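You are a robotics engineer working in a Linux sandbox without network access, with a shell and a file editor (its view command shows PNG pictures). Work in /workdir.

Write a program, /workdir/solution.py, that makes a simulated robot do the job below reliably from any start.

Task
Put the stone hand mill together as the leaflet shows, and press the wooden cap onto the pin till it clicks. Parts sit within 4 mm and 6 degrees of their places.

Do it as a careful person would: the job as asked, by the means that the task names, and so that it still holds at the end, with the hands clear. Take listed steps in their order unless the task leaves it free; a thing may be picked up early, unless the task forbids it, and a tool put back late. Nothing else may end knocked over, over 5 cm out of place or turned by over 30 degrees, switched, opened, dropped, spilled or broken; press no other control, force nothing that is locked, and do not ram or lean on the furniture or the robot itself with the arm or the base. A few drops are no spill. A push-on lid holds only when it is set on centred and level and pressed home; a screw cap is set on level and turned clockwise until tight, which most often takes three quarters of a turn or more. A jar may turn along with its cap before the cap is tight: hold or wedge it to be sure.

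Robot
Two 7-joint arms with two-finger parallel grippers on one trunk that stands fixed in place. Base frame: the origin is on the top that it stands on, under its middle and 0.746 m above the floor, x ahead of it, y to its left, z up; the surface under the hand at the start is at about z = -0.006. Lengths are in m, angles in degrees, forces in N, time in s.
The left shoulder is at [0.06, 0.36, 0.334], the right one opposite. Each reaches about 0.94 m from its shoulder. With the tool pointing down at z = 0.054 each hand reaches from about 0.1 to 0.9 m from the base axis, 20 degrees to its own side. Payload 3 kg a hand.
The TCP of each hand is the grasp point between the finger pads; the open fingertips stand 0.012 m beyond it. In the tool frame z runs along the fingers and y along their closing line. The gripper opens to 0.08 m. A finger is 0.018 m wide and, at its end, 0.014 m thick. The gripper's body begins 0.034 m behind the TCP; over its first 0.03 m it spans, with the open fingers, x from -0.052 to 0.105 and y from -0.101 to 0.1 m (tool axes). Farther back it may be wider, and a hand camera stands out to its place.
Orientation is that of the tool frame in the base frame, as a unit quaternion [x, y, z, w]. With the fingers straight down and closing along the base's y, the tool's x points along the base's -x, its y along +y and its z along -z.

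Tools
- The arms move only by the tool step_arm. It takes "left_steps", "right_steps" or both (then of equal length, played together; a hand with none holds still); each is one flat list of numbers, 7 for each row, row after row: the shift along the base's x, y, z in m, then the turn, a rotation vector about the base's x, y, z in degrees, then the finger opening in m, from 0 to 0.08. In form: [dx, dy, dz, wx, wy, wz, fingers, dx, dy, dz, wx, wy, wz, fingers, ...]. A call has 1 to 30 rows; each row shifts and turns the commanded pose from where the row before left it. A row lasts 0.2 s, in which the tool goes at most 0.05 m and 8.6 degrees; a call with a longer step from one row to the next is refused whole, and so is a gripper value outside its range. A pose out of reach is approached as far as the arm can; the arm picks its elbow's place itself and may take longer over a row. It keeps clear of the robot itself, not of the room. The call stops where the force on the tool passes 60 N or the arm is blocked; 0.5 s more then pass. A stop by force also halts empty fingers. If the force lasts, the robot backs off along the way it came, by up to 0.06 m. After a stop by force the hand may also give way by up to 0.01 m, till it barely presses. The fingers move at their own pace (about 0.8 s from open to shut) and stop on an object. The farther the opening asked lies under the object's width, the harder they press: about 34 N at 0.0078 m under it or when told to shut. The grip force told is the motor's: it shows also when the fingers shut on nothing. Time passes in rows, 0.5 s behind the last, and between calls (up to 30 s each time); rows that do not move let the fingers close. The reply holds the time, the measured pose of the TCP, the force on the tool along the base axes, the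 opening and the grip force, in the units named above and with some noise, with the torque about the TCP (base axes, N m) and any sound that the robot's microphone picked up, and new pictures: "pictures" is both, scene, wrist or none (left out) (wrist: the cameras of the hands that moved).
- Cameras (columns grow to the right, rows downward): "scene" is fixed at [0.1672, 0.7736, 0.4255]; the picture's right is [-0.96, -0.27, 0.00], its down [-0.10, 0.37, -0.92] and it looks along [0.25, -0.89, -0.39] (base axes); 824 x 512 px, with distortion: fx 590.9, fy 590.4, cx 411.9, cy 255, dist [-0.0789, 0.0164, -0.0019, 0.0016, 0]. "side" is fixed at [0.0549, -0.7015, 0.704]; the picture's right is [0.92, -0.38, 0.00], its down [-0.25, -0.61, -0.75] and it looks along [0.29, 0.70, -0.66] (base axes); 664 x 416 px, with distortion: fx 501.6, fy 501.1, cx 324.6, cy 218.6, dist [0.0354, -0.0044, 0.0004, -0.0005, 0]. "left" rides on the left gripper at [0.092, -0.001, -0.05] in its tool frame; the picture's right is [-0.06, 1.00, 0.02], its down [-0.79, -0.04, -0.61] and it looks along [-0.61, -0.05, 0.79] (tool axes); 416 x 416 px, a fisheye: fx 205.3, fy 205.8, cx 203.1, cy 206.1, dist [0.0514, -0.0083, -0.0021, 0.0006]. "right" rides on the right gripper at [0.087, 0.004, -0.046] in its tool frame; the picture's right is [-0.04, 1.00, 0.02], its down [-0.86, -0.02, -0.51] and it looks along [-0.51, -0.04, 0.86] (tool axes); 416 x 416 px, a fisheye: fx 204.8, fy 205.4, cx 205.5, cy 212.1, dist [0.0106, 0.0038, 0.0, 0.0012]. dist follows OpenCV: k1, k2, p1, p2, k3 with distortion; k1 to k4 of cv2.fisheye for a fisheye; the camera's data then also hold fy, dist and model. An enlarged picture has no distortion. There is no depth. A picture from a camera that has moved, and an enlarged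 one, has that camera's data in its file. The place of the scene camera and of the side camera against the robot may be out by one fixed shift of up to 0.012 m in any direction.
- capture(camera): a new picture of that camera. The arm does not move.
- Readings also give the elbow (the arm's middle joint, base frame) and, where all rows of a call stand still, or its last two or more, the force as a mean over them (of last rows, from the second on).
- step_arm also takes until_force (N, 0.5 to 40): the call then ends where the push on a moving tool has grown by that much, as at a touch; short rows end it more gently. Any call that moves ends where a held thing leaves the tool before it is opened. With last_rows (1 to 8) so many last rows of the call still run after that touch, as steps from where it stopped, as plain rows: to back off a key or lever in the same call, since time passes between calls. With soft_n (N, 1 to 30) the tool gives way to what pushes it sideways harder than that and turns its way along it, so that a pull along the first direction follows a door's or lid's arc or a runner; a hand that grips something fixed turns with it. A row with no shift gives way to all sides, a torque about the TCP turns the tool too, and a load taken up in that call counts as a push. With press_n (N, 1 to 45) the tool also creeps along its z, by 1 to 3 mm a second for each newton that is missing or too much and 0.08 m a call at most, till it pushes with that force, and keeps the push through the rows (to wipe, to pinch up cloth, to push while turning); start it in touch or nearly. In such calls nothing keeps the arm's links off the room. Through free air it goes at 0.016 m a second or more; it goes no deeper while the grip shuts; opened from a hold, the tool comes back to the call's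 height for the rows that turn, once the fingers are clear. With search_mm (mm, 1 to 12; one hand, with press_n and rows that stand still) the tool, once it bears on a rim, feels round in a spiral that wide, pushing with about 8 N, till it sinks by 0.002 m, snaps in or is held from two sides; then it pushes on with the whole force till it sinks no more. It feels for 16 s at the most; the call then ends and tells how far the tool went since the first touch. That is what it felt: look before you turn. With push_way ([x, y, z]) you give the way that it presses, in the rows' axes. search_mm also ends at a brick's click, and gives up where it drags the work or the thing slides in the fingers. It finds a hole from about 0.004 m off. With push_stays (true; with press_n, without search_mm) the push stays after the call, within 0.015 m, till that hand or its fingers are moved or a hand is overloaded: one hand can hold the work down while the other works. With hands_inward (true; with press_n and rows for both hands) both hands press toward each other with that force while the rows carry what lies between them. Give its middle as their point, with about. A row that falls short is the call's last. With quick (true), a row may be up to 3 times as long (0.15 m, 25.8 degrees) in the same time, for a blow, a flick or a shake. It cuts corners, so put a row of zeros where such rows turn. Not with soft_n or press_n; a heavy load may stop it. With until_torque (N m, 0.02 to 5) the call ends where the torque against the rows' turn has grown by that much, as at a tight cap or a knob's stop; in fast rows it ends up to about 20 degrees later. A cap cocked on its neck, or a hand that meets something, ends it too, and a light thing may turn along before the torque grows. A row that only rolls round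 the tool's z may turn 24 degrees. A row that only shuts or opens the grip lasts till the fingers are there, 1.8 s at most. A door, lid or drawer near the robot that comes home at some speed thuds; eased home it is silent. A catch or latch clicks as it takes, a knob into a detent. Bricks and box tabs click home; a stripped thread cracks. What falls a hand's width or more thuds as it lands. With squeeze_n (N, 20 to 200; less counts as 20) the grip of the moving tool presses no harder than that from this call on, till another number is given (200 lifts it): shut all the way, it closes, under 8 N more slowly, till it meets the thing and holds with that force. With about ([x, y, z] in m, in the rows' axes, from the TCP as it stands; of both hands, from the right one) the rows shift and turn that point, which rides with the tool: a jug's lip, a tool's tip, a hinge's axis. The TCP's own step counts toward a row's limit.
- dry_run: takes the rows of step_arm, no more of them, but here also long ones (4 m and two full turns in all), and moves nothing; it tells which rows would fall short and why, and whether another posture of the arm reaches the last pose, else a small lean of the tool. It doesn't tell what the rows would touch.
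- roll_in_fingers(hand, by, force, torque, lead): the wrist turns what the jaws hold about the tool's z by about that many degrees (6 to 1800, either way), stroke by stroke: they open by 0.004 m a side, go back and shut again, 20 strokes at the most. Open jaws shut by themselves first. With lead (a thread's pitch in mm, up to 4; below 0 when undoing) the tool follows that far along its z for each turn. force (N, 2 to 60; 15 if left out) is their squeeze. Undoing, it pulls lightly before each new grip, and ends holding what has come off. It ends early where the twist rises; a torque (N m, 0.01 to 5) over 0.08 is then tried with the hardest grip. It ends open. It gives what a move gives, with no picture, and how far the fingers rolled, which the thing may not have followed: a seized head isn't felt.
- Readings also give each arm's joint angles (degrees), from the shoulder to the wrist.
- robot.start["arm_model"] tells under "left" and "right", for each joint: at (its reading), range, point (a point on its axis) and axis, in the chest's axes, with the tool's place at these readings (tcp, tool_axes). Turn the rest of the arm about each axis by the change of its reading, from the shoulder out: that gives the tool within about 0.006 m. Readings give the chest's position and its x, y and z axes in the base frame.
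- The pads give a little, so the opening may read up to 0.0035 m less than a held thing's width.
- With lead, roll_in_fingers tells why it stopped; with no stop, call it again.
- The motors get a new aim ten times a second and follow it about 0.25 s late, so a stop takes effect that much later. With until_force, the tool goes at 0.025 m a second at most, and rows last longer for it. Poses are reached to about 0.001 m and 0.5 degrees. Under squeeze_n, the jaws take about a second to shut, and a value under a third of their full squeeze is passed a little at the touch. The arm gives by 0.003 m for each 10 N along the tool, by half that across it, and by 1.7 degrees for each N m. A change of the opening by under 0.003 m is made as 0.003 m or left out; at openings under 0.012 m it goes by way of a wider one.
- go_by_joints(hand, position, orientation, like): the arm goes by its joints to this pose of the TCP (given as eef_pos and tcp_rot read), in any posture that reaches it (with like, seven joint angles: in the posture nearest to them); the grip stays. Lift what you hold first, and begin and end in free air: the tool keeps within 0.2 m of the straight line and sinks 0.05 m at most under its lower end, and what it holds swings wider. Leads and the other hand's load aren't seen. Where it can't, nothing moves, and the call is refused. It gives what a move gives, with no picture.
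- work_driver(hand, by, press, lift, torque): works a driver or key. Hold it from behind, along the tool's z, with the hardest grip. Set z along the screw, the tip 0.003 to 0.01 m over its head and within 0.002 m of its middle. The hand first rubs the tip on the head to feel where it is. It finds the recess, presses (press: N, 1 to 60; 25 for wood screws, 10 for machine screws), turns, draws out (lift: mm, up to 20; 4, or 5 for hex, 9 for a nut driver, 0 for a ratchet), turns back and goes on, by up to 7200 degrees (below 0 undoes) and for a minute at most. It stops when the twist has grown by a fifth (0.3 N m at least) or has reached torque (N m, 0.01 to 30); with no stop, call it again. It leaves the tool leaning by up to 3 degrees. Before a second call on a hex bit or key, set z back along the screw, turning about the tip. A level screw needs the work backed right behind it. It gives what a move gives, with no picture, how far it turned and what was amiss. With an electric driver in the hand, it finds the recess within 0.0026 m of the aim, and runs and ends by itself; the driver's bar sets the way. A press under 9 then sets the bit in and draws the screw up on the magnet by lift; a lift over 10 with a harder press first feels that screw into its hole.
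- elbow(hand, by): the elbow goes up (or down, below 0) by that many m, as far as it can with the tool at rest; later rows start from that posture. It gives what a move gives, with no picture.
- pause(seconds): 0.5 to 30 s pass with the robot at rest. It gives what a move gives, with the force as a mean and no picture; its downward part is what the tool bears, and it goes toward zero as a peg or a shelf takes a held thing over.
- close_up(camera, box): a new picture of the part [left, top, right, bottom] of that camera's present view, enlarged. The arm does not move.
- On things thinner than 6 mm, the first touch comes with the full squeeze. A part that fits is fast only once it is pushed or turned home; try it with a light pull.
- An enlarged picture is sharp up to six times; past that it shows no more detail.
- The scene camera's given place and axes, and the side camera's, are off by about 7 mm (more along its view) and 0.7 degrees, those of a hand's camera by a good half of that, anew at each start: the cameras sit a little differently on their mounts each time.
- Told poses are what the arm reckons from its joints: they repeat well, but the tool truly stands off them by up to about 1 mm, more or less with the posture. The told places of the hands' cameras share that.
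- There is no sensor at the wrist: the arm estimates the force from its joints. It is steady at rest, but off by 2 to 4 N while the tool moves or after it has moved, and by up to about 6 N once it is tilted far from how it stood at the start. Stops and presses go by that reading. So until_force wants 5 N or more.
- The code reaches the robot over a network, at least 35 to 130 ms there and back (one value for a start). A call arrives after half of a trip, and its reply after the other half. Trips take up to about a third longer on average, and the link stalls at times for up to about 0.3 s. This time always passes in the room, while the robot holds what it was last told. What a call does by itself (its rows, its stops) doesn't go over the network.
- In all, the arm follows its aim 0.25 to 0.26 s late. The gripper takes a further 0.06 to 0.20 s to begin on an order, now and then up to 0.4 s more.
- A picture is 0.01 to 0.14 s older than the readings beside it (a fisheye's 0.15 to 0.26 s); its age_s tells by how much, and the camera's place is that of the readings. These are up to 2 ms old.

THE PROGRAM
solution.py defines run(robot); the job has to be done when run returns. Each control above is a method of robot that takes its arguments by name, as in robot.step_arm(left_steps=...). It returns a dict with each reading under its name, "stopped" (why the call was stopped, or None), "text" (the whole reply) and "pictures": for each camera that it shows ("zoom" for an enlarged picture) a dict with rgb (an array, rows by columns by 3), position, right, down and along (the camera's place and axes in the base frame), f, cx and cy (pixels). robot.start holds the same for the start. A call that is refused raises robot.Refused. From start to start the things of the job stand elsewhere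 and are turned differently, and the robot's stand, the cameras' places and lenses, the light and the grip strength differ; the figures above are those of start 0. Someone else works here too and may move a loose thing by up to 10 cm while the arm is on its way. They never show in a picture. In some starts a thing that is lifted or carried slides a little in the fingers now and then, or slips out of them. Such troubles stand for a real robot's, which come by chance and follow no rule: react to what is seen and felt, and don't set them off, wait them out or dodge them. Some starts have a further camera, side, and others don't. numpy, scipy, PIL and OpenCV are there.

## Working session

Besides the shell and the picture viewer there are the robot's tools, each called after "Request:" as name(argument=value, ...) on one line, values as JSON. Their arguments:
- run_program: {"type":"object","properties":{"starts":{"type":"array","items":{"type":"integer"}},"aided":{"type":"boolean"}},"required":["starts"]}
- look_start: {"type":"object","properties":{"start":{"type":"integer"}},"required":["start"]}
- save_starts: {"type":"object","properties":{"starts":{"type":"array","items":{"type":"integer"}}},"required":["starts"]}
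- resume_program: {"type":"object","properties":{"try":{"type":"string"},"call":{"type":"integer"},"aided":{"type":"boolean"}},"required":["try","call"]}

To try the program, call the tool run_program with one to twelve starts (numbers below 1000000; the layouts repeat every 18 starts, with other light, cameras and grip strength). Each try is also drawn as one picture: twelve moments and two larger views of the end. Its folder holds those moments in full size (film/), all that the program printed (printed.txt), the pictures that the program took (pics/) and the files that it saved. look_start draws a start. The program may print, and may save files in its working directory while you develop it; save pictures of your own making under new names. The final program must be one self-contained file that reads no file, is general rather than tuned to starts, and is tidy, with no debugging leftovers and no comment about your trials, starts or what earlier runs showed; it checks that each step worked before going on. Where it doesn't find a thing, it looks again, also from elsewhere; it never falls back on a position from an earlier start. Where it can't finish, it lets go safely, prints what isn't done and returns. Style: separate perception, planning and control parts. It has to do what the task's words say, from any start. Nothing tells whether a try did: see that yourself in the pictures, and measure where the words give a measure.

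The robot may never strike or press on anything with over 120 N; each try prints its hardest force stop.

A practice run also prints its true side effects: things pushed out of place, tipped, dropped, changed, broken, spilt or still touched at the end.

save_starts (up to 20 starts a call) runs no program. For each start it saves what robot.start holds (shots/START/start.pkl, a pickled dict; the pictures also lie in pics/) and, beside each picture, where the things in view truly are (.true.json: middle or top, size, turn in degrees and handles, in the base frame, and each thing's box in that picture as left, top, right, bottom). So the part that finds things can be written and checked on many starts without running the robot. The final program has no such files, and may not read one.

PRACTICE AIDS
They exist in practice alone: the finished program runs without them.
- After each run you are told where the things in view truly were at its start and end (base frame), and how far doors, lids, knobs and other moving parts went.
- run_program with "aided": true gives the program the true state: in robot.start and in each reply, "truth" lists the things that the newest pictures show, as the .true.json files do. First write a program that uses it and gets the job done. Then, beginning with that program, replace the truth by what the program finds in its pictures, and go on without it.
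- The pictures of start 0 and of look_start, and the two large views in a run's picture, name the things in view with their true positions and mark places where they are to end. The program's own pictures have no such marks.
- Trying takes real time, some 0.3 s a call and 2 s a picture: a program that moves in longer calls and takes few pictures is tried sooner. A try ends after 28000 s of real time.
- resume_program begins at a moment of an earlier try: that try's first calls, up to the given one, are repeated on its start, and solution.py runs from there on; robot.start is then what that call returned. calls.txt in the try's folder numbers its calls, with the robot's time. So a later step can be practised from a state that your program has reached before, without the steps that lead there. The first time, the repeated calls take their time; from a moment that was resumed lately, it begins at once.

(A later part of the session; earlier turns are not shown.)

```bash
cd /workdir && cat src/b_*.py src/c_*.py
```

```text
# ======================================================================================
# Perception
# ======================================================================================

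EDGE_CONTRAST = 0.02
DIRECTIONS = 12


def camera_pose(picture):
    pose = shift(picture["position"])
    axes = np.column_stack([picture["right"], picture["down"], picture["along"]])
    pose[:3, :3] = Rotation.from_matrix(axes).as_matrix()
    return pose


def lens_project(lens, points):
    """Pixels of points given in the camera's frame."""
    centre = np.array([lens["cx"], lens["cy"]])
    if lens.get("model") != "fisheye":
        return points[..., :2] / np.maximum(points[..., 2:], 1e-4) * lens["f"] + centre
    angle = np.arctan2(length(points[..., :2]), points[..., 2])[..., None]
    bent = angle * np.polyval([*lens["dist"][::-1], 1], np.minimum(angle, 1.4) ** 2)
    return unit(points[..., :2]) * bent * [lens["f"], lens["fy"]] + centre


def sample(image, pixels):
    pixels = np.clip(pixels, -1e4, 1e4).astype(np.float32)
    return cv2.remap(image, pixels[..., 0], pixels[..., 1], cv2.INTER_LINEAR)


def peak_offset(before, peak, after):
    return np.clip(0.5 * (before - after) / np.minimum(before - 2 * peak + after, -1e-9), -1, 1)


class HandCamera:
    """A hand's camera: its told place on the tool, and the correction that calibration finds."""

    def __init__(self, picture, tool):
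        self.lens = picture
        self.told_mount = inverse(tool) @ camera_pose(picture)
        self.correction = np.eye(4)

    @property
    def mount(self):
        return self.told_mount @ self.correction

    def frame(self, tool, points, margin):
        """The square part of the camera's picture that holds the points with a margin round them."""
        local = to_local(tool @ self.mount, points)
        pixels = lens_project(self.lens, local)
        size = min(self.lens["rgb"].shape[:2])
        half = np.ptp(pixels, axis=0).max() / 2 + self.lens["f"] * margin / length(local).min()
        half = np.clip(half, size / 14, size / 3)
        centre = np.clip((pixels.min(0) + pixels.max(0)) / 2, half, size - half)
        return [int(v) for v in (*(centre - half), *(centre + half))]


class View:
    """One picture of a hand camera."""

    def __init__(self, picture, camera, gap):
        self.picture, self.camera, self.gap = picture, camera, gap
        self.told_pose = camera_pose(picture)
        self.tool = self.told_pose @ inverse(camera.told_mount)
        self.size = np.array(picture["rgb"].shape[1::-1])

    @property
    def pose(self):
        return self.told_pose @ self.camera.correction

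    @property
    def eye(self):
        return origin(self.pose)

    def project(self, points):
        return lens_project(self.picture, to_local(self.pose, points))

    def on_level(self, pixels, height):
        """Where the rays through pixels of an enlarged picture meet a level plane."""
        flat = (pixels - [self.picture["cx"], self.picture["cy"]]) / self.picture["f"]
        rays = np.column_stack([flat, np.ones(len(flat))]) @ self.pose[:3, :3].T
        return self.eye + rays * (height - self.eye[2]) / rays[:, 2:]

    def linearise(self, points, tangents):
        """Pixels of edge points, their change per metre of shift, and the edges' normals."""
        pixels = self.project(points[:, None] + np.vstack([0 * Z, 1e-4 * np.eye(3)]))
        rate = (pixels[:, 1:] - pixels[:, :1]) / 1e-4
        along = unit(np.einsum("ni,nij->nj", tangents, rate))
        return pixels[:, 0], rate, along[:, ::-1] * [-1, 1]

    def shows(self, points, obstacles=()):
        """Which points lie in the picture, hidden neither by the hand nor by the obstacles."""
        pixels = self.project(points)
        shown = ((pixels > 4) & (pixels < self.size - 5)).all(1)
        shown &= unit(points - self.eye) @ axis(self.pose) > 0.5
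        for frame, low, high in [*finger_boxes(self.gap), PALM_BOX]:
            eye = to_local(self.tool @ frame, self.eye)
            rays = to_local(self.tool @ frame, points) - eye + 1e-12
            near, far = (low - 0.7 * MM - eye) / rays, (high + 0.7 * MM - eye) / rays
            enter, leave = np.minimum(near, far).max(1), np.maximum(near, far).min(1)
            shown &= ~((enter < leave) & (enter < 1) & (leave > 0))
        steps = np.cumsum(np.linspace(1, 9, 28))[:, None] * MM
        for thing in obstacles:
            trail = points[shown, None] + unit(self.eye - points[shown])[:, None] * steps
            near = length(trail - thing.middle) < thing.extent
            near[near] = thing.distance(trail[near]) < -0.15 * MM
            shown[shown] = ~near.any(1)
        return shown

    @cached_property
    def colour(self):
        return cv2.GaussianBlur(self.picture["rgb"].astype(np.float32), (0, 0), 0.9)

    @cached_property
    def tensor(self):
        """Products of the colour gradients (xx, xy, yy), relative to the brightness nearby."""
        level = 8 * (cv2.GaussianBlur(self.colour.mean(2), (0, 0), 8)[..., None] + 15)
        gx = cv2.Sobel(self.colour, cv2.CV_32F, 1, 0) / level
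        gy = cv2.Sobel(self.colour, cv2.CV_32F, 0, 1) / level
        gx, gy = (2 * g - g.mean(2, keepdims=True) for g in (gx, gy))
        return np.dstack([(gx * gx).mean(2), (gx * gy).mean(2), (gy * gy).mean(2)])

    @staticmethod
    def contrast(tensor, nx, ny):
        """The strength of an edge with this normal; edges that run another way count for nothing."""
        xx, xy, yy = np.moveaxis(tensor, -1, 0)
        across = xx * nx * nx + 2 * xy * nx * ny + yy * ny * ny
        return np.sqrt(np.maximum(across - 5 * (xx + yy - across), 0))

    def profiles(self, pixels, normals, offsets):
        """Edge strength at offsets along each normal, averaged over a short piece of the edge."""
        line = pixels[:, None] + normals[:, None] * offsets[:, None]
        along = normals[:, None, ::-1] * [-1, 1]
        tensor = sum(sample(self.tensor, line + k * along) for k in (-1.5, 0, 1.5)) / 3
        return self.contrast(tensor, normals[:, :1], normals[:, 1:])

    @cached_property
    def edge_maps(self):
        """For each direction, how surely such an edge passes within a pixel or so."""
        maps = []
        for angle in np.arange(DIRECTIONS) * np.pi / DIRECTIONS:
            strength = self.contrast(self.tensor, np.cos(angle), np.sin(angle)).astype(np.float32)
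            usual = cv2.GaussianBlur(strength, (0, 0), 7)
            sure = strength / (strength + usual + EDGE_CONTRAST)
            maps.append(cv2.GaussianBlur(cv2.dilate(sure, np.ones((3, 3))), (0, 0), 0.6))
        return np.array(maps)


def visible_outline(thing, view, obstacles):
    points, tangents = thing.outline(view.eye)
    shown = view.shows(points, [thing, *obstacles])
    return points[shown], tangents[shown]


def match_edges(view, points, tangents, reach):
    """For each outline point: its offset to the picture's edge nearby (pixels), how sure that
    edge is, and how the offset changes when the point shifts."""
    pixels, rate, normals = view.linearise(points, tangents)
    gain = np.einsum("nij,nj->ni", rate, normals)
    span = np.clip(reach * np.median(length(gain)), 2, 40)
    offsets = np.arange(-np.ceil(span) - 1, np.ceil(span) + 2)
    strength = view.profiles(pixels, normals, offsets)
    before, middle, after = strength[:, :-2], strength[:, 1:-1], strength[:, 2:]
    sure = middle / (middle + EDGE_CONTRAST) * ((middle >= before) & (middle > after))
    best = np.arange(len(points)), (sure * np.exp(-(offsets[1:-1] / span) ** 2)).argmax(1)
    return offsets[1:-1][best[1]] + peak_offset(before[best], middle[best], after[best]), sure[best], gain, span


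def agreement(thing, views, obstacles=()):
    """How much of the thing's visible outline lies on edges of the pictures, from 0 to 1."""
    marks = []
    for view in views:
        points, tangents = visible_outline(thing, view, obstacles)
        if len(points) >= 8:
            offset, sure, _, span = match_edges(view, points, tangents, 0.8 * MM)
            marks.append(np.minimum(2 * sure, 1) * np.exp(-(offset / (0.6 * span)) ** 2))
    return float(np.concatenate(marks).mean()) if marks else 0.0


FREE = (0.02, 0.02, 0.02, 0.5, 0.5, 0.5, 0)
SLIDING = (0.02, 0.02, 0, 0, 0, 0.5, 0)
LEVEL_AND_SIZE = (0.02, 0.02, 0.02, 0, 0, 0.5, 0.1)


def fit(thing, views, freedom=FREE, reach=4 * MM, obstacles=(), frame=np.eye(4)):
    """Move the thing till its outline lies on the pictures' edges.

    freedom tells how far it is expected to shift (m) and turn (rad) along the axes of frame,
    and to change in size."""
    spread = np.diag(np.array(freedom, float))
    spread[:3], spread[3:6] = frame[:3, :3] @ spread[:3], frame[:3, :3] @ spread[3:6]
    travelled = np.zeros(7)
    for window in np.geomspace(reach, 0.7 * MM, 9):
        rows, offsets, weights, spans = [], [], [], []
        for view in views:
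            points, tangents = visible_outline(thing, view, obstacles)
            if len(points) < 8:
                continue
            offset, sure, gain, span = match_edges(view, points, tangents, window)
            arm = points - thing.middle
            rows.append(np.column_stack([gain, np.cross(arm, gain), (arm * gain).sum(1)]) @ spread)
            offsets.append(offset)
            weights.append(0.2 * sure ** 2)
            spans.append(np.full(len(points), span))
        if not rows:
            return replace(thing, score=0.0)
        rows, offsets, weights, spans = map(np.concatenate, (rows, offsets, weights, spans))
        step = np.zeros(7)
        for softness in (1, 0.5, 0.3, 0.3):
            weighted = rows.T * weights / (1 + ((offsets - rows @ step) / (softness * spans)) ** 2) ** 2
            step = np.linalg.solve(weighted @ rows + np.eye(7), weighted @ offsets - travelled)
        travelled += step
        change = spread @ step
        grown = replace(thing, scale=thing.scale * (1 + change[6]))
        thing = grown.moved(shift(thing.middle + change[:3]) @ turn(np.degrees(change[3:6])) @ shift(-grown.middle))
    return replace(thing, score=agreement(thing, views, obstacles))


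def sweep(guesses, spots, shifts, views, obstacles=()):
    """Try each guess, moved to each spot and by each small shift; the best matches come first."""
    found = []
    detail = 48 if len(guesses) > 30 else 96
    shifts = shifts.astype(np.float32)
    for spot in spots:
        things = [guess.moved(shift(spot)) for guess in guesses]
        top = things[0].middle + Z * min(things[0].extent, 0.03)
        seeing = [view for view in views if view.shows(top[None], obstacles)[0]]
        seeing = sorted(seeing, key=lambda view: length(view.eye - spot) / view.picture["f"])[:4]
        if len(seeing) < min(2, len(views)):
            continue
        total = np.full((len(things), len(shifts)), 0.15)
        for view in seeing:
            outlines = [np.stack(thing.outline(view.eye)) for thing in things]
            points, tangents = np.concatenate(
                [line[:, np.linspace(0, line.shape[1] - 1, detail).astype(int)] for line in outlines], 1)
            pixels, rate, normals = view.linearise(points, tangents)
            way = np.round(np.arctan2(normals[:, 1], normals[:, 0]) / np.pi * DIRECTIONS).astype(int) % DIRECTIONS
            column, row = (np.clip((pixels[:, i:i + 1] + 0.5).astype(np.float32)
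                                   + rate[..., i].astype(np.float32) @ shifts.T, 0, view.size[i] - 1).astype(np.int32)
                           for i in (0, 1))
            marks = view.edge_maps.ravel()[(way[:, None] * view.size[1] + row) * view.size[0] + column]
            total += marks.reshape(len(things), detail, -1).mean(1)
        total /= len(seeing) + 0.5
        for i in np.argsort(-total.max(1))[:4]:
            found.append(replace(things[i].moved(shift(shifts[total[i].argmax()])), score=total[i].max()))
    return best_first(found)


def best_first(things):
    return sorted(things, key=lambda thing: -thing.score)


def distinct(things, spacing, count):
    kept = []
    for thing in things:
        if all(length(thing.middle - other.middle) > spacing for other in kept):
            kept.append(thing)
        if len(kept) == count:
            break
    return kept


def match_speckles(views, centre, radius, reach):
    """Pixels of the same patches of a stone's speckled top in all views: (patch, view, 2)."""
    pitch, half = 0.4 * MM, 22
    ticks = span_of(radius + reach + 0.012, pitch)
    ground = centre + np.dstack([*np.meshgrid(ticks, ticks), np.zeros((len(ticks),) * 2)])
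    pitch, slack = ticks[1] - ticks[0], round(reach / pitch)
    flats = []
    for view in views:
        grey = np.log(sample(view.colour, view.project(ground)).mean(2) + 10)
        flats.append(np.clip(grey - cv2.GaussianBlur(grey, (0, 0), 4), -0.1, 0.1))
    patches = []
    for k, angle in enumerate(np.radians(np.arange(0, 360, 15))):
        out = np.array([np.cos(angle), np.sin(angle)]) * radius * (1 - 0.2 * (k % 2))
        x, y = np.round(len(ticks) // 2 + out / pitch).astype(int)
        patch, wide = flats[0][y - half:y + half + 1, x - half:x + half + 1], half + slack
        pixels = []
        for view, flat in zip(views, flats):
            match = cv2.matchTemplate(flat[y - wide:y + wide + 1, x - wide:x + wide + 1], patch, cv2.TM_CCOEFF_NORMED)
            i, j = np.add(cv2.minMaxLoc(match[1:-1, 1:-1])[3], 1)
            if match[j, i] > 0.5:
                moved = [i + peak_offset(*match[j, i - 1:i + 2]) - slack,
                         j + peak_offset(*match[j - 1:j + 2, i]) - slack, 0]
                pixels.append(view.project(ground[y, x] + np.array(moved) * pitch))
        if len(pixels) == len(views):
            patches.append(pixels)
    return np.array(patches)


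def calibrate(camera, views, centre, radius, height_known):
    """Correct the camera's place so that its views of a level speckled face agree.

    Returns the face's height, or None if they cannot be made to agree."""
    def scatter(values):
        camera.correction = shift(values[:3] * MM) @ turn(values[3:6])
        points = np.array([view.on_level(patches[:, k], values[6] * MM)[:, :2] for k, view in enumerate(views)])
        return np.concatenate([(points - points.mean(0)).ravel() / MM, 0.05 * values[:3], 0.5 * values[3:6],
                               20 * height_known * (values[6:] - centre[2] / MM)])

    camera.correction = np.eye(4)
    values = np.array([0, 0, 0, 0, 0, 0, centre[2] / MM])
    for reach in (32 * MM, 3 * MM):
        patches = match_speckles(views, np.array([*centre[:2], values[6] * MM]), radius, reach)
        if len(patches) < 6:
            break
        values = least_squares(scatter, values, loss="soft_l1", f_scale=0.2).x
        error = np.median(np.abs(scatter(values)))
    else:
        if error < 0.3:
            return values[6] * MM
    camera.correction = np.eye(4)
    return None


# How each thing may rest: its tilt, and the turns to try with it (degrees).
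ATTITUDES = {
    "base": [(0, [0])],
    "stone": [(0, range(0, 180, 15))],
    "pin": [(0, [0]), (90, range(0, 360, 10))],
    "bridge": [(0, range(0, 180, 8)), (10, range(0, 360, 10)), (90, range(0, 90, 30))],
    "cap": [(0, [0]), (90, range(0, 360, 60)), (180, [0])],
    "handle": [(0, [0]), (86, range(0, 360, 10))],
    "board": [(0, range(0, 90, 3))],
    "leaflet": [(0, range(-24, 25, 2))],
}
SIZES = np.arange(0.88, 1.13, 0.04)
CELL = 0.06
CERTAIN, RECOGNISED, STILL_THERE = 0.68, 0.52, 0.42


def doubted(thing, obstacles):
    """The thing with its score lowered as far as it cuts into others."""
    return replace(thing, score=thing.score - thing.overlap(obstacles))


def candidates(kind, scales, spots, views, obstacles=(), count=1):
    """The likeliest places of a thing that rests near one of the spots, the best first."""
    guesses = [Thing(kind, turn(yaw * Z) @ turn(tilt * Y), scale).set_down(0 * Z)
               for scale in scales for tilt, yaws in ATTITUDES[kind] for yaw in yaws]
    steps = span_of(CELL / 2, 3 * MM)
    found = sweep(guesses, spots, lattice(steps, steps, [0]), views, obstacles)[:150]
    return distinct(best_first(doubted(thing, obstacles) for thing in found), 0.02, count)


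def look_alikes(thing):
    """The thing in those poses that are hard to tell apart from afar."""
    turns = {
        "stone": [0 * Z, 180 * Z],
        "pin": [0 * X, 180 * X],
        "handle": [0 * X, 180 * X],
        "bridge": [angle * X for angle in range(0, 180, 30)],
        "cap": [0 * X, 180 * X, *(apply(turn(angle * Z), 90 * X) for angle in range(0, 360, 60))],
        "rack": [angle * Z for angle in range(0, 360, 90)],
    }.get(thing.kind, [0 * Z])
    return [thing.moved(turn_about(thing.middle, thing.pose[:3, :3] @ degrees)) for degrees in turns]


def refine(guess, views, obstacles):
    """The exact pose of a thing that lies within a centimetre of the guess, from close views."""
    freedom = SLIDING if guess.kind == "base" else FREE
    rough = fit(guess, views, freedom, 6 * MM, obstacles)
    starts = [guess, *(rough.moved(shift(step * axis(rough.pose))) for step in span_of(freedom[2] / 2, 5 * MM))]
    return best_first(doubted(fit(start, views, freedom, 3 * MM, obstacles), obstacles) for start in starts)[0]


def identify(guess, views, obstacles):
    """The same for a thing that may also lie another way round."""
    return best_first([refine(thing, views, obstacles) for thing in look_alikes(guess)])[0]


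def overview(views, spots):
    """The base and the leaflet, roughly; nothing unless both are seen."""
    found = candidates("base", SIZES, spots, views) + candidates("leaflet", [1.0], spots, views)
    return found if len(found) == 2 and found[0].score > 0.46 and found[1].score > 0.38 else []


def measure_base(face, views):
    """The base, with its size, from close views and a first guess at the middle of its face."""
    guesses = [Thing("base", shift(face - BED_HEIGHT * scale * MM * Z), scale) for scale in SIZES]
    best = best_first([fit(guess, views[:3], LEVEL_AND_SIZE, 6 * MM) for guess in guesses])[0]
    return fit(best, views, LEVEL_AND_SIZE, 2 * MM)


def find_board(views, spots, scale, obstacles):
    """The board that lies near one of the spots, with sockets or without; nothing if none is seen."""
    found = candidates("board", [scale], spots, views, obstacles)
    if not found:
        return []
    racks = [fit(rack, views, SLIDING) for rack in look_alikes(replace(found[0], kind="rack"))]
    racks = best_first(racks)
    if racks[0].score > racks[-1].score + 0.06 and racks[0].score > 0.3:
        return racks[:1]
    near = spots[length(spots - found[0].middle) < 1.5 * CELL]
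    return [board for board in candidates("board", SIZES, near, views, obstacles) if board.score > 0.45]


def track(thing, view, obstacles):
    """A thing that may have slid a little since it was measured."""
    return best_first([fit(thing, [view], SLIDING, reach * MM, obstacles) for reach in (1.5, 3, 6)])[0]


def find_held(thing, view, obstacles):
    """A part between the fingers, where it may have slid along the pads or turned about their line."""
    give = 0.1 if thing.kind in ("stone", "bridge") else 0.01
    freedom = (4 * MM, 1 * MM, 4 * MM, give, 0.2, give, 0)
    best = best_first([fit(thing, [view], freedom, reach * MM, obstacles, view.tool) for reach in (2, 5)])[0]
    if best.score > 0.6:
        return best
    slips = [view.tool @ shift(np.array([x, 0, z]) * MM) @ turn(angle * Y) @ inverse(view.tool)
             for x, z, angle in lattice((-6, 0, 6), (0, 6), (-15, 0, 15))]
    return best_first([best, *(fit(thing.moved(slip), [view], freedom, 5 * MM, obstacles, view.tool)
                               for slip in slips)])[0]
```

```bash
cd /workdir && cat src/d_*.py
```

```text
# ======================================================================================
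# Planning
# ======================================================================================

WRIST_LENGTH, WRIST_OFFSET = 0.207, 0.088
COLUMN_RADIUS = 0.08
TRAVEL_HEIGHT = 0.125
WORK_HALF_WIDTH = 0.57

# The parts in the leaflet's order, each with the part that carries it and its place on that part.
SEATS = {
    "pin": ("base", (0, 0, BORE_FLOOR)),
    "stone": ("base", (0, 0, BED_HEIGHT)),
    "bridge": ("stone", (0, 0, STONE_HEIGHT - SLOT_DEPTH)),
    "cap": ("base", (0, 0, BORE_FLOOR + PIN_SHOULDER)),
    "handle": ("stone", (0, HANDLE_OFFSET, STONE_HEIGHT - TENON_LENGTH)),
}
MOST_SKEW = {"pin": 6, "stone": 1.5, "bridge": 4, "cap": 10, "handle": 5}


class Limb:
    """What an arm can reach and what room its hand takes up.

    A posture tells a tool pose round the shoulder: the wrist's bearing and distance, the
    tool's height, its lean (two angles) and its twist."""

    def __init__(self, shoulder, camera):
        self.shoulder, self.camera = shoulder, camera
        self.middle_twist = -45 * np.sign(shoulder[1])
        self.body = body_points(origin(camera.told_mount))

    def bearing(self, point):
        return heading(point - self.shoulder)

    def posture(self, tool):
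        wrist = origin(tool) - WRIST_LENGTH * axis(tool) - self.shoulder
        ahead = turn(-heading(wrist) * Z) @ tool
        lean = swing(-Z, axis(ahead))
        twist = self.middle_twist + wrap(heading(-(turn(-lean) @ ahead)[:3, 0]) - self.middle_twist)
        return np.array([heading(wrist), length(wrist[:2]), tool[2, 3], lean[0], lean[1], twist])

    def tool(self, posture):
        bearing, distance, height, roll, pitch, twist = posture
        pose = turn(bearing * Z) @ turn([roll, pitch, 0]) @ turn(twist * Z) @ FINGERS_DOWN
        place = self.shoulder + apply(turn(bearing * Z), distance * X) + WRIST_LENGTH * axis(pose)
        return shift([place[0], place[1], height]) @ pose

    def ease(self, tool):
        """How far a pose lies inside the arm's reach, in metres; below zero it lies outside."""
        _, distance, height, roll, pitch, twist = self.posture(tool)
        lean = turn([roll, pitch, 0])
        wrist = distance * X + (height - self.shoulder[2]) * Z + apply(lean, WRIST_LENGTH * Z - WRIST_OFFSET * X)
        return min(length(wrist) - 0.18, 0.68 - length(wrist), wrist[0] - 0.15,
                   (155 - abs(twist - self.middle_twist)) * 2 * MM)

    def points(self, gap):
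        return np.concatenate([self.body, finger_points(round(gap, 3))])

    def between(self, start, end):
        """Poses that lead round the shoulder from start to end, a short step apart."""
        a, b = self.posture(start), self.posture(end)
        count = int(np.ceil(max(np.abs((b - a) / [4, 0.02, 0.02, 6, 6, 8]).max(), 1)))
        return [self.tool(a + (b - a) * (i + 1) / count) for i in range(count)]

    def aim(self, target, distance, twist, pitch, rise):
        """The tool pose whose camera has the target at this distance, rise above the picture's middle."""
        pose = turn(self.bearing(target) * Z) @ turn(pitch * Y) @ turn(twist * Z) @ FINGERS_DOWN
        seen = apply(pose @ self.camera.mount, unit(np.array([0, -rise, 1])) * distance)
        return shift(target - seen) @ pose


class Scene:
    """What is known of the table and the things on it."""

    def __init__(self, shoulders, midline):
        self.columns = np.array([*shoulders, 0 * Z])[:, :2]
        self.things = {}
        self.table, self.scale, self.midline = 0.0, 1.0, midline

    @property
    def free_height(self):
        """The height above which only things that are already known can be met."""
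        return self.table + (TRAVEL_HEIGHT if "leaflet" in self.things else SHAPES["leaflet"].height * MM + 0.03)

    def add(self, *things):
        self.things.update((thing.kind, thing) for thing in things)

    def others(self, *kinds):
        return [thing for kind, thing in self.things.items() if kind not in kinds]

    def clearance(self, points, *ignored, enough=0.03):
        """The least distance from the points to the table, its ends, the robot's columns and the things."""
        least = min(enough, points[:, 2].min() - self.table,
                    WORK_HALF_WIDTH - np.abs(points[:, 1] - self.midline).max(),
                    length(points[:, None, :2] - self.columns).min() - COLUMN_RADIUS)
        for thing in self.others(*ignored):
            near = points[length(points - thing.middle) < thing.extent + least]
            least = thing.distance(near).min(initial=least)
        return least

    def spots(self, levels=(0,)):
        """A grid over the work area, at these heights above the table (nominal millimetres)."""
        return lattice(np.arange(0.12, 0.62, CELL), self.midline + span_of(WORK_HALF_WIDTH - CELL / 2, CELL),
                       self.table + np.array(levels) * self.scale * MM)

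    def resting_spots(self):
        """Where a loose part may rest: on the table, on a board, or on the mill."""
        base = self.things["base"]
        high = self.spots((BED_HEIGHT, BED_HEIGHT + STONE_HEIGHT))
        return np.concatenate([self.spots((0, BOARD_SIZE[2])), high[length((high - base.middle)[:, :2]) < 0.11]])

    def is_over_bed(self, thing):
        return length((thing.middle - self.things["base"].middle)[:2]) < STONE_RADIUS * self.scale * MM

    def seat(self, kind):
        """The pose that a part has in the finished mill."""
        carrier, place = SEATS[kind]
        return self.things[carrier].pose @ shift(np.array(place) * self.scale * MM)

    def is_seated(self, kind):
        if kind not in self.things or SEATS[kind][0] not in self.things:
            return False
        thing = self.things[kind]
        goal = thing.at(self.seat(kind))
        skew = thing.tilt
        if kind == "bridge":
            skew = min(angle_between(sign * thing.pose[:3, 0], goal.pose[:3, 0]) for sign in (1, -1))
        return length(thing.middle - goal.middle) < 3 * MM and skew < MOST_SKEW[kind]

    def is_capped(self):
        """Whether the cap sits on the pin's tip, pressed home or not."""
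        cap = self.things.get("cap")
        if cap is None:
            return False
        offset = origin(cap.pose) - origin(self.seat("cap"))
        return length(offset[:2]) < 4 * MM and abs(offset[2]) < 12 * MM and cap.tilt < 15

    def seated_poses(self, thing):
        if thing.kind == "bridge":
            turns = [0 * Z, 180 * Z, 180 * X, 180 * Y]
        else:
            turns = [angle * Z for angle in range(0, 360, 15)]
        seated = thing.at(self.seat(thing.kind))
        return [seated.moved(turn_about(seated.middle, seated.pose[:3, :3] @ degrees)) for degrees in turns]


def route(scene, limb, start, goal, points):
    """A path that rises, crosses above the things and sinks to the goal; None if there is none.

    points are those of the hand and its load, in the tool frame."""
    direct = limb.between(start, goal)
    overhang = max(pose[2, 3] - apply(pose, points)[:, 2].min() for pose in [start, *direct])
    if length((apply(goal, points) - apply(start, points))[:, :2]).max() < 0.03:
        return direct
    for floor in scene.free_height + overhang + np.arange(0, 0.25, 0.025):
        up, down = (shift(max(floor - pose[2, 3], 0) * Z) @ pose for pose in (start, goal))
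        across = limb.between(up, down)
        if all(scene.clearance(apply(pose, points)) > 0.012 for pose in across):
            return [*limb.between(start, up), *across, *limb.between(down, goal)]
    return None


def viewpoints(scene, limb, target, distance, twist, pitch, rise):
    """Poses above the things to look at the target from; those most like the wish come first."""
    points = limb.points(WIDE_OPEN)
    changes = itertools.product((1, 1.2, 1.45, 1.75), range(-40, 41, 8))
    for factor, change in sorted(changes, key=lambda pair: 30 * pair[0] + abs(pair[1])):
        pose = limb.aim(target, factor * distance, twist, np.clip(pitch + change, -35, 42), rise)
        hand = apply(pose, points)
        if limb.ease(pose) > 0.01 and hand[:, 2].min() > scene.free_height and scene.clearance(hand) > 0.02:
            yield pose


@dataclass(frozen=True, eq=False)
class Grip:
    """A tool pose in which the fingers close on a part where it lies."""
    tool: np.ndarray
    width: float
    opening: float
    cost: float


@dataclass(frozen=True, eq=False)
class Plan:
    side: str
    grip: Grip
    goal: Thing
    cost: float


# Where on a pad the part may bear (along the tool's x and z, in mm), and what that costs.
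PAD_CONTACTS = [(0, 1, 0), (0, 6, 0.3), (0, 8, 0.6), (4, 8, 1.2), (-4, 8, 1.2), (6, 9, 3), (-6, 9, 3)]


def closing_on(line, up=Z):
    """The most nearly upright tool orientation that closes along the line."""
    pose = np.eye(4)
    across = unit(np.cross(up, line))
    pose[:3, :3] = np.column_stack([across, line, np.cross(across, line)])
    return pose


def stone_grips(stone, round_pin):
    """One finger goes into the eye and one against the rim, clear of the slots."""
    wall = (STONE_RADIUS - EYE_RADIUS) * stone.mm + 2 * MM
    opening = wall + (3 if round_pin else 12) * MM
    height = STONE_HEIGHT * stone.mm + np.interp(stone.scale, (0.93, 1.05), (3.5, 2)) * MM
    for side, slant, sign in itertools.product((90, 270), range(-30, 31, 10), (1, -1)):
        out = (stone.pose @ turn((side + slant) * Z))[:3, 0]
        place = origin(stone.pose) + out * (STONE_RADIUS * stone.mm - wall / 2) + axis(stone.pose) * height
        yield Grip(shift(place) @ closing_on(sign * out, axis(stone.pose)), wall, opening, (slant / 25) ** 2)


def pinches(thing):
    """Ways to pinch a small part: a point in it, the closing line, the part's width there and a cost."""
    long_way, wide_way, up = thing.pose[:3, :3].T
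    if thing.kind == "bridge":
        standing = abs(long_way[2]) > 0.7
        for line in (wide_way, -wide_way, up, -up):
            if abs(line[2]) < 0.72:
                line = line if abs(line[2]) < 0.1 else unit(line - line[2] * Z)
                width = (abs(line @ wide_way) * BRIDGE_SIZE[1] + abs(line @ up) * BRIDGE_SIZE[2]) * thing.mm
                for offset in (0, 12, -12, 28, -28):
                    point = thing.middle + offset * thing.mm * long_way + (not standing) * 3 * MM * Z
                    yield point, line, width, (offset / 20) ** 2
        return
    heights, width = {"pin": ((46, 52), 10), "cap": ((9, 12), 26), "handle": ((70, 62), 26.5)}[thing.kind]
    if thing.tilt < 10:
        lines = [unit(np.cross(up, apply(turn(angle * Z), X))) for angle in range(0, 360, 15)]
    elif thing.tilt > 170:
        lines = [apply(turn(angle * Z), X) for angle in range(0, 360, 15)]
    else:
        lines = [sign * unit(np.cross(up, Z)) for sign in (1, -1)]
    for (rank, height), line in itertools.product(enumerate(heights), lines):
        yield thing.on_axis(height), line, width * thing.mm, 0.5 * rank


def grips(scene, thing):
    if thing.kind == "stone":
        return list(stone_grips(thing, scene.is_over_bed(thing)))
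    return [Grip(shift(point) @ closing_on(line) @ turn(pitch * Y) @ shift(-np.array([x, 0, z]) * MM),
                 width, width + 12 * MM, cost + pad_cost)
            for point, line, width, cost in pinches(thing) for pitch in range(-55, 56, 11)
            for x, z, pad_cost in PAD_CONTACTS if x * pitch < 0 or x == 0]


def posture_cost(limb, tool):
    """How awkward it is for the arm to come down to a pose; infinite where it cannot."""
    ease = min(limb.ease(shift(height * Z) @ tool) for height in (0, TRAVEL_HEIGHT))
    roll, pitch, twist = limb.posture(tool)[3:]
    if ease < 0 or np.hypot(roll, pitch) > 60:
        return np.inf
    return (roll / 12) ** 2 + (pitch / 22) ** 2 + (twist / 130) ** 2 + 4 * max(1 - ease / 0.05, 0) ** 2


def crowding_cost(scene, limb, tool, opening, thing):
    """How close the hand comes to anything on its way down to a pose where it holds the thing."""
    heights = np.array([0, 0.015, 0.04, 0.07])[:, None, None] * Z
    fingers, body = ((apply(tool, points) + heights).reshape(-1, 3)
                     for points in (finger_points(round(opening, 3)), limb.body))
    ignored = ("stone", "pin") if thing.kind == "stone" else (thing.kind,)
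    by_fingers = scene.clearance(fingers, *ignored, enough=6 * MM)
    if by_fingers < 1 * MM:
        return np.inf
    by_body = min(scene.clearance(body, thing.kind), thing.distance(apply(tool, limb.body)).min() + 2 * MM)
    if by_body < 5 * MM:
        return np.inf
    return 2 * (1 - by_fingers / (6 * MM)) ** 2 + 4 * max(1 - by_body / 0.015, 0) ** 2


def best_plan(scene, limbs, thing, goals, refused, most_lean):
    """The best way to take the thing to one of the goals in one grip; None if there is none.

    Each goal comes with a cost; refused lists (side, tool pose) that proved out of reach.
    Cheap estimates are refined only while they lead the queue."""
    def awkwardness(side, tool):
        if any(side == other and length(origin(tool) - origin(pose)) < 0.03 and length(turn_between(tool, pose)) < 20
               for other, pose in refused):
            return np.inf
        return posture_cost(limbs[side], tool)

    def refinements(side, grip):
        cost = grip.cost + awkwardness(side, grip.tool)
        yield cost, None
        cost += crowding_cost(scene, limbs[side], grip.tool, grip.opening, thing)
        yield cost, None
        hold = inverse(thing.pose) @ grip.tool
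        ranked = sorted((awkwardness(side, goal.pose @ hold) + extra, i) for i, (goal, extra) in enumerate(goals)
                        if angle_between(axis(goal.pose @ hold), -Z) <= most_lean)
        best = Plan(side, grip, thing, np.inf)
        for awkward, i in ranked[:8]:
            if cost + awkward >= best.cost:
                break
            yield cost + awkward, None
            goal = goals[i][0]
            total = cost + awkward + crowding_cost(scene, limbs[side], goal.pose @ hold, grip.opening, goal)
            best = min(best, Plan(side, grip, goal, total), key=lambda plan: plan.cost)
        yield best.cost, best

    queue = [(grip.cost + (angle_between(axis(grip.tool), -Z) / 22) ** 2, i, None, refinements(side, grip))
             for i, (side, grip) in enumerate(itertools.product(limbs, grips(scene, thing)))]
    heapq.heapify(queue)
    while queue and queue[0][0] < np.inf:
        _, i, plan, steps = queue[0]
        if plan:
            return plan
        cost, plan = next(steps)
        heapq.heapreplace(queue, (cost, i, plan, steps))
    return None


def free_spots(scene, limbs, thing):
    """Places on the bare table with room round them, near the thing and easy to reach."""
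    spots = lattice(np.arange(0.18, 0.56, 0.02), scene.midline + span_of(0.44, 0.02), [scene.table])
    room = np.min([other.distance(spots + 4 * MM * Z) for other in scene.others(thing.kind)], 0)
    headroom = np.min([other.distance(spots + 0.07 * Z) for other in scene.others(thing.kind)], 0)
    chosen = []
    for limb in limbs.values():
        reach = length((spots - limb.shoulder)[:, :2])
        cost = (length(spots - thing.middle) / 0.2 + ((reach - 0.42) / 0.08) ** 2
                + np.maximum(0.09 - headroom, 0) / 0.01 + np.where(room > thing.extent + 0.015, 0, np.inf))
        for _ in range(2):
            best = cost.argmin()
            if cost[best] < np.inf:
                chosen.append(spots[best])
                cost[length(spots - spots[best]) < 0.1] = np.inf
    return chosen


def staging_poses(scene, limbs, thing):
    """Poses on the table that bring an awkwardly lying part closer to its attitude in the mill.

    Returns lists of goals, the most helpful first."""
    def turned(direction, to):
        return thing.moved(turn_about(thing.middle, swing(direction, to)))

    long_way, _, up = thing.pose[:3, :3].T
    if thing.kind == "bridge":
        on_side = abs(up[2]) < 0.3 and abs(long_way[2]) < 0.7
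        stages = [[turned(sign * (long_way if on_side else up), Z) for sign in (1, -1)]]
    else:
        stages = [[turned(up, Z)]]
        if thing.tilt > 120:
            stages.append([turned(up, apply(turn(angle * Z), X)) for angle in range(0, 360, 30)])
    spots = free_spots(scene, limbs, thing)
    return [[(attitude.moved(turn(yaw * Z)).set_down(spot), length(spot - thing.middle) / 0.2)
             for attitude in stage for spot in spots for yaw in range(0, 360, 20)]
            for stage in [*stages, [thing]]]
```

```bash
cd /workdir && cat src/e_*.py
```

```text
# ======================================================================================
# Control
# ======================================================================================

ROW_TIME = 0.2
MOST_ROWS = 30
FREE_SPEED, CARRY_SPEED, NEAR_SPEED, TOUCH_SPEED = 0.2, 0.12, 0.04, 0.008

# What each arm looks for at first on its half of the table; what is missed is sought on both halves.
FIRST_SOUGHT = {"left": ["stone"], "right": ["handle", "bridge", "pin", "cap"]}


class Trouble(Exception):
    """Something did not go as planned."""


def paced(path, speed):
    """Poses along the path, one for each row, that start and end gently."""
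    turn_speed = min(38, 320 * speed)
    legs = [max(length(origin(b) - origin(a)) / speed, length(turn_between(a, b)) / turn_speed, 1e-6)
            for a, b in zip(path, path[1:])]
    times = np.cumsum([0, *legs])
    ramp = int(np.ceil(speed / NEAR_SPEED))
    count = int(np.ceil(times[-1] / ROW_TIME)) + ramp - 1
    steps = np.minimum(np.minimum(np.arange(count), np.arange(count)[::-1]) + 1, ramp)
    poses = []
    for place in np.interp(np.cumsum(steps) / steps.sum() * times[-1], times, np.arange(len(path))):
        i = min(int(place), len(path) - 2)
        poses.append(blend(path[i], path[i + 1], place - i))
    return poses


class Arm:
    """One arm with its gripper and camera.

    pose is measured, command is the pose that it hunts round; load is the held part, in the tool frame."""

    def __init__(self, robot, side):
        self.robot, self.side = robot, side
        self.heard_click = False
        self.read(robot.start)
        self.command, self.opening = self.pose, WIDE_OPEN
        self.load, self.load_gap = None, 0.0
        self.camera = HandCamera(robot.capture(camera=side)["pictures"][side], self.pose)
        shoulder = np.add(robot.start["chest position"], robot.start["arm_model"][side]["point"][0])
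        self.limb = Limb(shoulder, self.camera)

    def read(self, reply):
        self.pose = shift(reply[f"{self.side}_eef_pos"])
        self.pose[:3, :3] = Rotation.from_quat(reply[f"{self.side}_tcp_rot"]).as_matrix()
        self.gap = reply[f"{self.side}_finger_gap"]
        self.force = np.array(reply[f"{self.side}_wrist_force"])
        self.reply = reply

    def steps(self, poses):
        return {f"{self.side}_steps": [float(value) for a, b in zip([self.command, *poses], poses)
                                       for value in (*(origin(b) - origin(a)), *turn_between(a, b), self.opening)]}

    def can_follow(self, path):
        poses = path[::-1][::len(path) // MOST_ROWS + 1][::-1]
        try:
            return "fall short" not in self.robot.dry_run(**self.steps(poses))["text"]
        except self.robot.Refused:
            return False

    def play(self, poses, **options):
        try:
            self.read(self.robot.step_arm(**self.steps(poses), **options))
        except self.robot.Refused as refusal:
            raise Trouble(f"a move was refused: {refusal}") from refusal
        self.heard_click |= bool(re.search(r"heard:.*(snap|click)", self.reply["text"]))
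        on_course = not self.reply["stopped"] and "press_n" not in options and self.is_at(poses[-1], 2 * MM)
        self.command = blend(poses[-1], self.pose, 0.35) if on_course else self.pose
        if self.load and self.gap < self.load_gap / 2:
            kind, self.load = self.load.kind, None
            raise Trouble(f"the {kind} slipped out of the fingers")

    def follow(self, path, speed, **options):
        """Go along the path. Tells whether the arm came to its end without being stopped."""
        poses = paced([self.command, *path], speed)
        for first in range(0, len(poses), MOST_ROWS):
            self.play(poses[first:first + MOST_ROWS], **options)
            if self.reply["stopped"]:
                return False
        return True

    def is_at(self, pose, tolerance):
        return (length(origin(pose) - origin(self.pose)) < tolerance
                and length(turn_between(self.pose, pose)) < tolerance / MM)

    def glide(self, pose):
        """Make a short move through free air."""
        if not self.follow([pose], NEAR_SPEED):
            raise Trouble(f"the {self.side} arm was stopped")

    def creep(self, path, force=8):
        """Go slowly along the path, till something is touched. Tells whether the way was free."""
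        return self.follow(path, TOUCH_SPEED, until_force=force)

    def rise(self, height, speed=NEAR_SPEED):
        """Go straight up. After a push the arm first has to unbend, and so it may take two goes."""
        goal = shift(height * Z) @ self.command
        if self.follow([goal], speed) and not self.is_at(goal, 2 * MM):
            self.follow([goal], speed)

    def stay(self, rows, **options):
        self.play([self.command] * rows, **options)

    def set_fingers(self, opening):
        self.opening = min(opening, WIDE_OPEN)
        self.stay(2)

    def points(self):
        """Points on the hand and its load, in the tool frame."""
        hand = self.limb.points(max(self.gap, self.opening))
        return np.concatenate([hand, self.load.surface()]) if self.load else hand

    def come_to_rest(self):
        """Wait till the hand stands still: a picture is older than the pose that is told with it."""
        for _ in range(5):
            before = self.pose
            self.read(self.robot.pause(seconds=0.5))
            if self.is_at(before, 0.25 * MM):
                return

    def look(self, points=None, margin=0.01):
        """The camera's whole picture, or an enlarged one of the points."""
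        for _ in range(3):
            self.come_to_rest()
            if points is None:
                picture = self.robot.capture(camera=self.side)["pictures"][self.side]
            else:
                box = self.camera.frame(self.pose, points, margin)
                picture = self.robot.close_up(camera=self.side, box=box)["pictures"]["zoom"]
            view = View(picture, self.camera, self.gap)
            if self.is_at(view.tool, 0.4 * MM):
                break
        return view


class Crew:
    """The two arms: one works while the other waits high above the table."""

    def __init__(self, robot):
        self.arms = {side: Arm(robot, side) for side in ("right", "left")}
        self.limbs = {side: arm.limb for side, arm in self.arms.items()}
        self.scene = Scene([limb.shoulder for limb in self.limbs.values()],
                           np.mean([arm.pose[1, 3] for arm in self.arms.values()]))
        self.working = None

    def heard_click(self):
        return any(arm.heard_click for arm in self.arms.values())

    def raise_hands(self):
        for arm in self.arms.values():
            height = max(self.scene.free_height + 0.1 - arm.pose[2, 3], 0)
            arm.follow([shift(height * Z) @ arm.pose], FREE_SPEED)

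    def move(self, arm, goal):
        """Take the arm to a pose in free air. Tells whether there was a way."""
        path = route(self.scene, arm.limb, arm.pose, goal, arm.points())
        if path is None or not arm.can_follow(path):
            return False
        if not arm.follow(path, CARRY_SPEED if arm.load else FREE_SPEED):
            raise Trouble(f"the {arm.side} arm was stopped on its way")
        return arm.is_at(goal, 5 * MM)

    def park(self, arm):
        spot = arm.limb.shoulder + [0.38, 0, 0.25]
        spot[1] = np.clip(spot[1], self.scene.midline - 0.42, self.scene.midline + 0.42)
        if not arm.is_at(shift(spot) @ FINGERS_DOWN, 5 * MM):
            self.move(arm, shift(spot) @ FINGERS_DOWN)

    def call(self, arm):
        if self.working is not arm:
            self.park(next(other for other in self.arms.values() if other is not arm))
            self.working = arm

    def travel(self, arm, goal):
        self.call(arm)
        return self.move(arm, goal)

    def nearest_first(self, point):
        """The arms in the order in which they suit a place, with a liking for the one at work."""
        return sorted(self.arms.values(),
                      key=lambda arm: max(length((point - arm.limb.shoulder)[:2]), 0.58) - 0.02 * (arm is self.working))


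class Scout:
    """Carries the cameras about and keeps the scene up to date."""

    def __init__(self, crew):
        self.crew, self.scene = crew, crew.scene
        self.surveys = itertools.count()

    def aim(self, arm, target, distance, twist, pitch, rise=0.25):
        arm.opening = WIDE_OPEN
        poses = viewpoints(self.scene, arm.limb, target, distance, twist, pitch, rise)
        return any(self.crew.travel(arm, pose) for pose in itertools.islice(poses, 4))

    def calibrate(self, arm, height_known):
        """Calibrate the arm's camera on the base. Returns the views and the height of the base's face."""
        face, mirror = self.scene.things["base"].on_axis(BED_HEIGHT), np.sign(arm.limb.shoulder[1])
        wishes = [(0.25, 0, 0), (0.16, 70, 0), (0.17, 0, 28), (0.19, 0, -20), (0.16, -60, 0), (0.17, -120, 10)]
        views = [arm.look(face[None], 0.085) for distance, twist, pitch in wishes
                 if self.aim(arm, face, distance, mirror * twist, pitch)]
        height = calibrate(arm.camera, views, face, 0.047, height_known) if len(views) >= 4 else None
        if height is None:
            raise Trouble(f"the {arm.side} camera's views of the base do not agree")
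        return views, height

    def find_base(self, arm):
        """Find the base and the leaflet from above, and take the mill's size and the table's height."""
        scene, views = self.scene, []
        for offsets in ((0.12, -0.12), (-0.3, 0, 0.3)):
            views += [arm.look() for offset in offsets
                      if self.aim(arm, np.array([0.3, scene.midline + offset, scene.table]), 0.42, 0, 15)]
            found = overview(views, scene.spots())
            if found:
                break
        else:
            raise Trouble("the base and the leaflet are not to be seen")
        scene.add(*found)
        scene.midline = scene.things["base"].middle[1]
        close, height = self.calibrate(arm, False)
        scene.table = height - BED_HEIGHT * MM
        scene.add(*overview(views, scene.spots()))
        base = measure_base(np.array([*scene.things["base"].middle[:2], height]), close)
        if base.score < RECOGNISED:
            raise Trouble("the base could not be measured")
        scene.add(base)
        scene.table, scene.scale = base.pose[2, 3], base.scale

    def survey(self, arm):
        """Pictures of the arm's half of the table; each survey is taken from somewhat other places."""
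        base, mirror = origin(self.scene.things["base"].pose), np.sign(arm.limb.shoulder[1])
        nudge = 0.025 * np.sin(next(self.surveys) // 2 * np.array([2.1, 4.2, 0]))
        offsets = [(-0.05, 0.05), (0.06, 0.05), (0.06, 0.2), (-0.05, 0.2), (-0.05, 0.35), (0.06, 0.35)]
        return [arm.look() for x, y in offsets
                if self.aim(arm, np.array([base[0] + x, self.scene.midline + mirror * y, base[2]]) + nudge,
                            0.28, 0, 20)]

    def close_views(self, points, margin):
        """Enlarged pictures of the points from three sides."""
        target = (points.min(0) + points.max(0)) / 2
        for arm in self.crew.nearest_first(target):
            way = 1 if arm.limb.posture(arm.pose)[5] > 0 else -1
            views = [arm.look(points, margin) for twist in (75, 0, -75)
                     if self.aim(arm, target, 0.17, way * twist, 0, 0.08)]
            if len(views) >= 2:
                return views
        return []

    def inspect(self, guess):
        """What a close look shows where a thing is thought to be."""
        return identify(guess, self.close_views(guess.surface(), 0.014), self.scene.others(guess.kind))

    def search(self, kind, views):
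        """Look closely at the likeliest places that a survey shows. Tells whether the thing was found."""
        scene, found = self.scene, []
        spots = scene.spots() if kind == "base" else scene.resting_spots()
        for guess in candidates(kind, [scene.scale], spots, views, scene.others(kind), 4):
            found = best_first([*found, self.inspect(guess)])
            if found[0].score > CERTAIN:
                break
        if not found or found[0].score < RECOGNISED:
            return False
        scene.add(found[0])
        return True

    def look_over(self, arm, kinds):
        """Survey the arm's half of the table for its board and these things. Tells whether all were found."""
        scene, views = self.scene, self.survey(arm)
        half = scene.spots()[(scene.spots()[:, 1] - scene.midline) * arm.limb.shoulder[1] > 0]
        scene.add(*find_board(views, half, scene.scale, scene.others("board", "rack")))
        return all([self.search(kind, views) for kind in kinds])

    def take_stock(self):
        """Calibrate both cameras and find the things on the table."""
        first, second = sorted(self.crew.arms.values(), key=lambda arm: abs(arm.limb.shoulder[1] - self.scene.midline))
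        self.find_base(first)
        self.look_over(first, FIRST_SOUGHT[first.side])
        self.calibrate(second, True)
        self.look_over(second, FIRST_SOUGHT[second.side])

    def locate(self, kind):
        """Find a thing afresh: where it was last seen, or else anywhere on the table."""
        scene = self.scene
        last = scene.things.get(kind)
        if last:
            seen = self.inspect(last)
            if seen.score > (RECOGNISED if length(seen.middle - last.middle) < 3 * MM else CERTAIN):
                scene.add(seen)
                return
        if kind != "base":
            scene.things.pop(kind, None)
        near = last.middle if last else origin(self.crew.working.pose)
        for arm in sorted(self.crew.arms.values(), key=lambda arm: (scene.midline - near[1]) * arm.limb.shoulder[1]):
            if self.look_over(arm, [kind]):
                return
        raise Trouble(f"the {kind} is not to be found")

    def review(self):
        """Measure the base and the parts on it afresh; parts that are no longer there are forgotten."""
        scene = self.scene
        base = scene.things["base"]
        mounted = [thing for kind, thing in scene.things.items() if kind in SEATS and scene.is_over_bed(thing)]
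        bed = Thing("stone", scene.seat("stone"), scene.scale)
        views = self.close_views(np.concatenate([thing.surface() for thing in [bed, *mounted]]), 0.02)
        seen = refine(base, views, scene.others("base"))
        if seen.score < RECOGNISED:
            self.locate("base")
            moved = shift(scene.things["base"].middle - base.middle)
            scene.add(*(thing.moved(moved) for thing in mounted))
            raise Trouble("the base has moved")
        scene.add(seen)
        for thing in sorted(mounted, key=lambda thing: -thing.middle[2]):
            if thing.kind == "pin" and scene.is_capped():
                continue
            seen = refine(thing, views, scene.others(thing.kind))
            if seen.score > (STILL_THERE if length(seen.middle - thing.middle) < 2 * MM else RECOGNISED):
                scene.add(seen)
            else:
                del scene.things[thing.kind]
```

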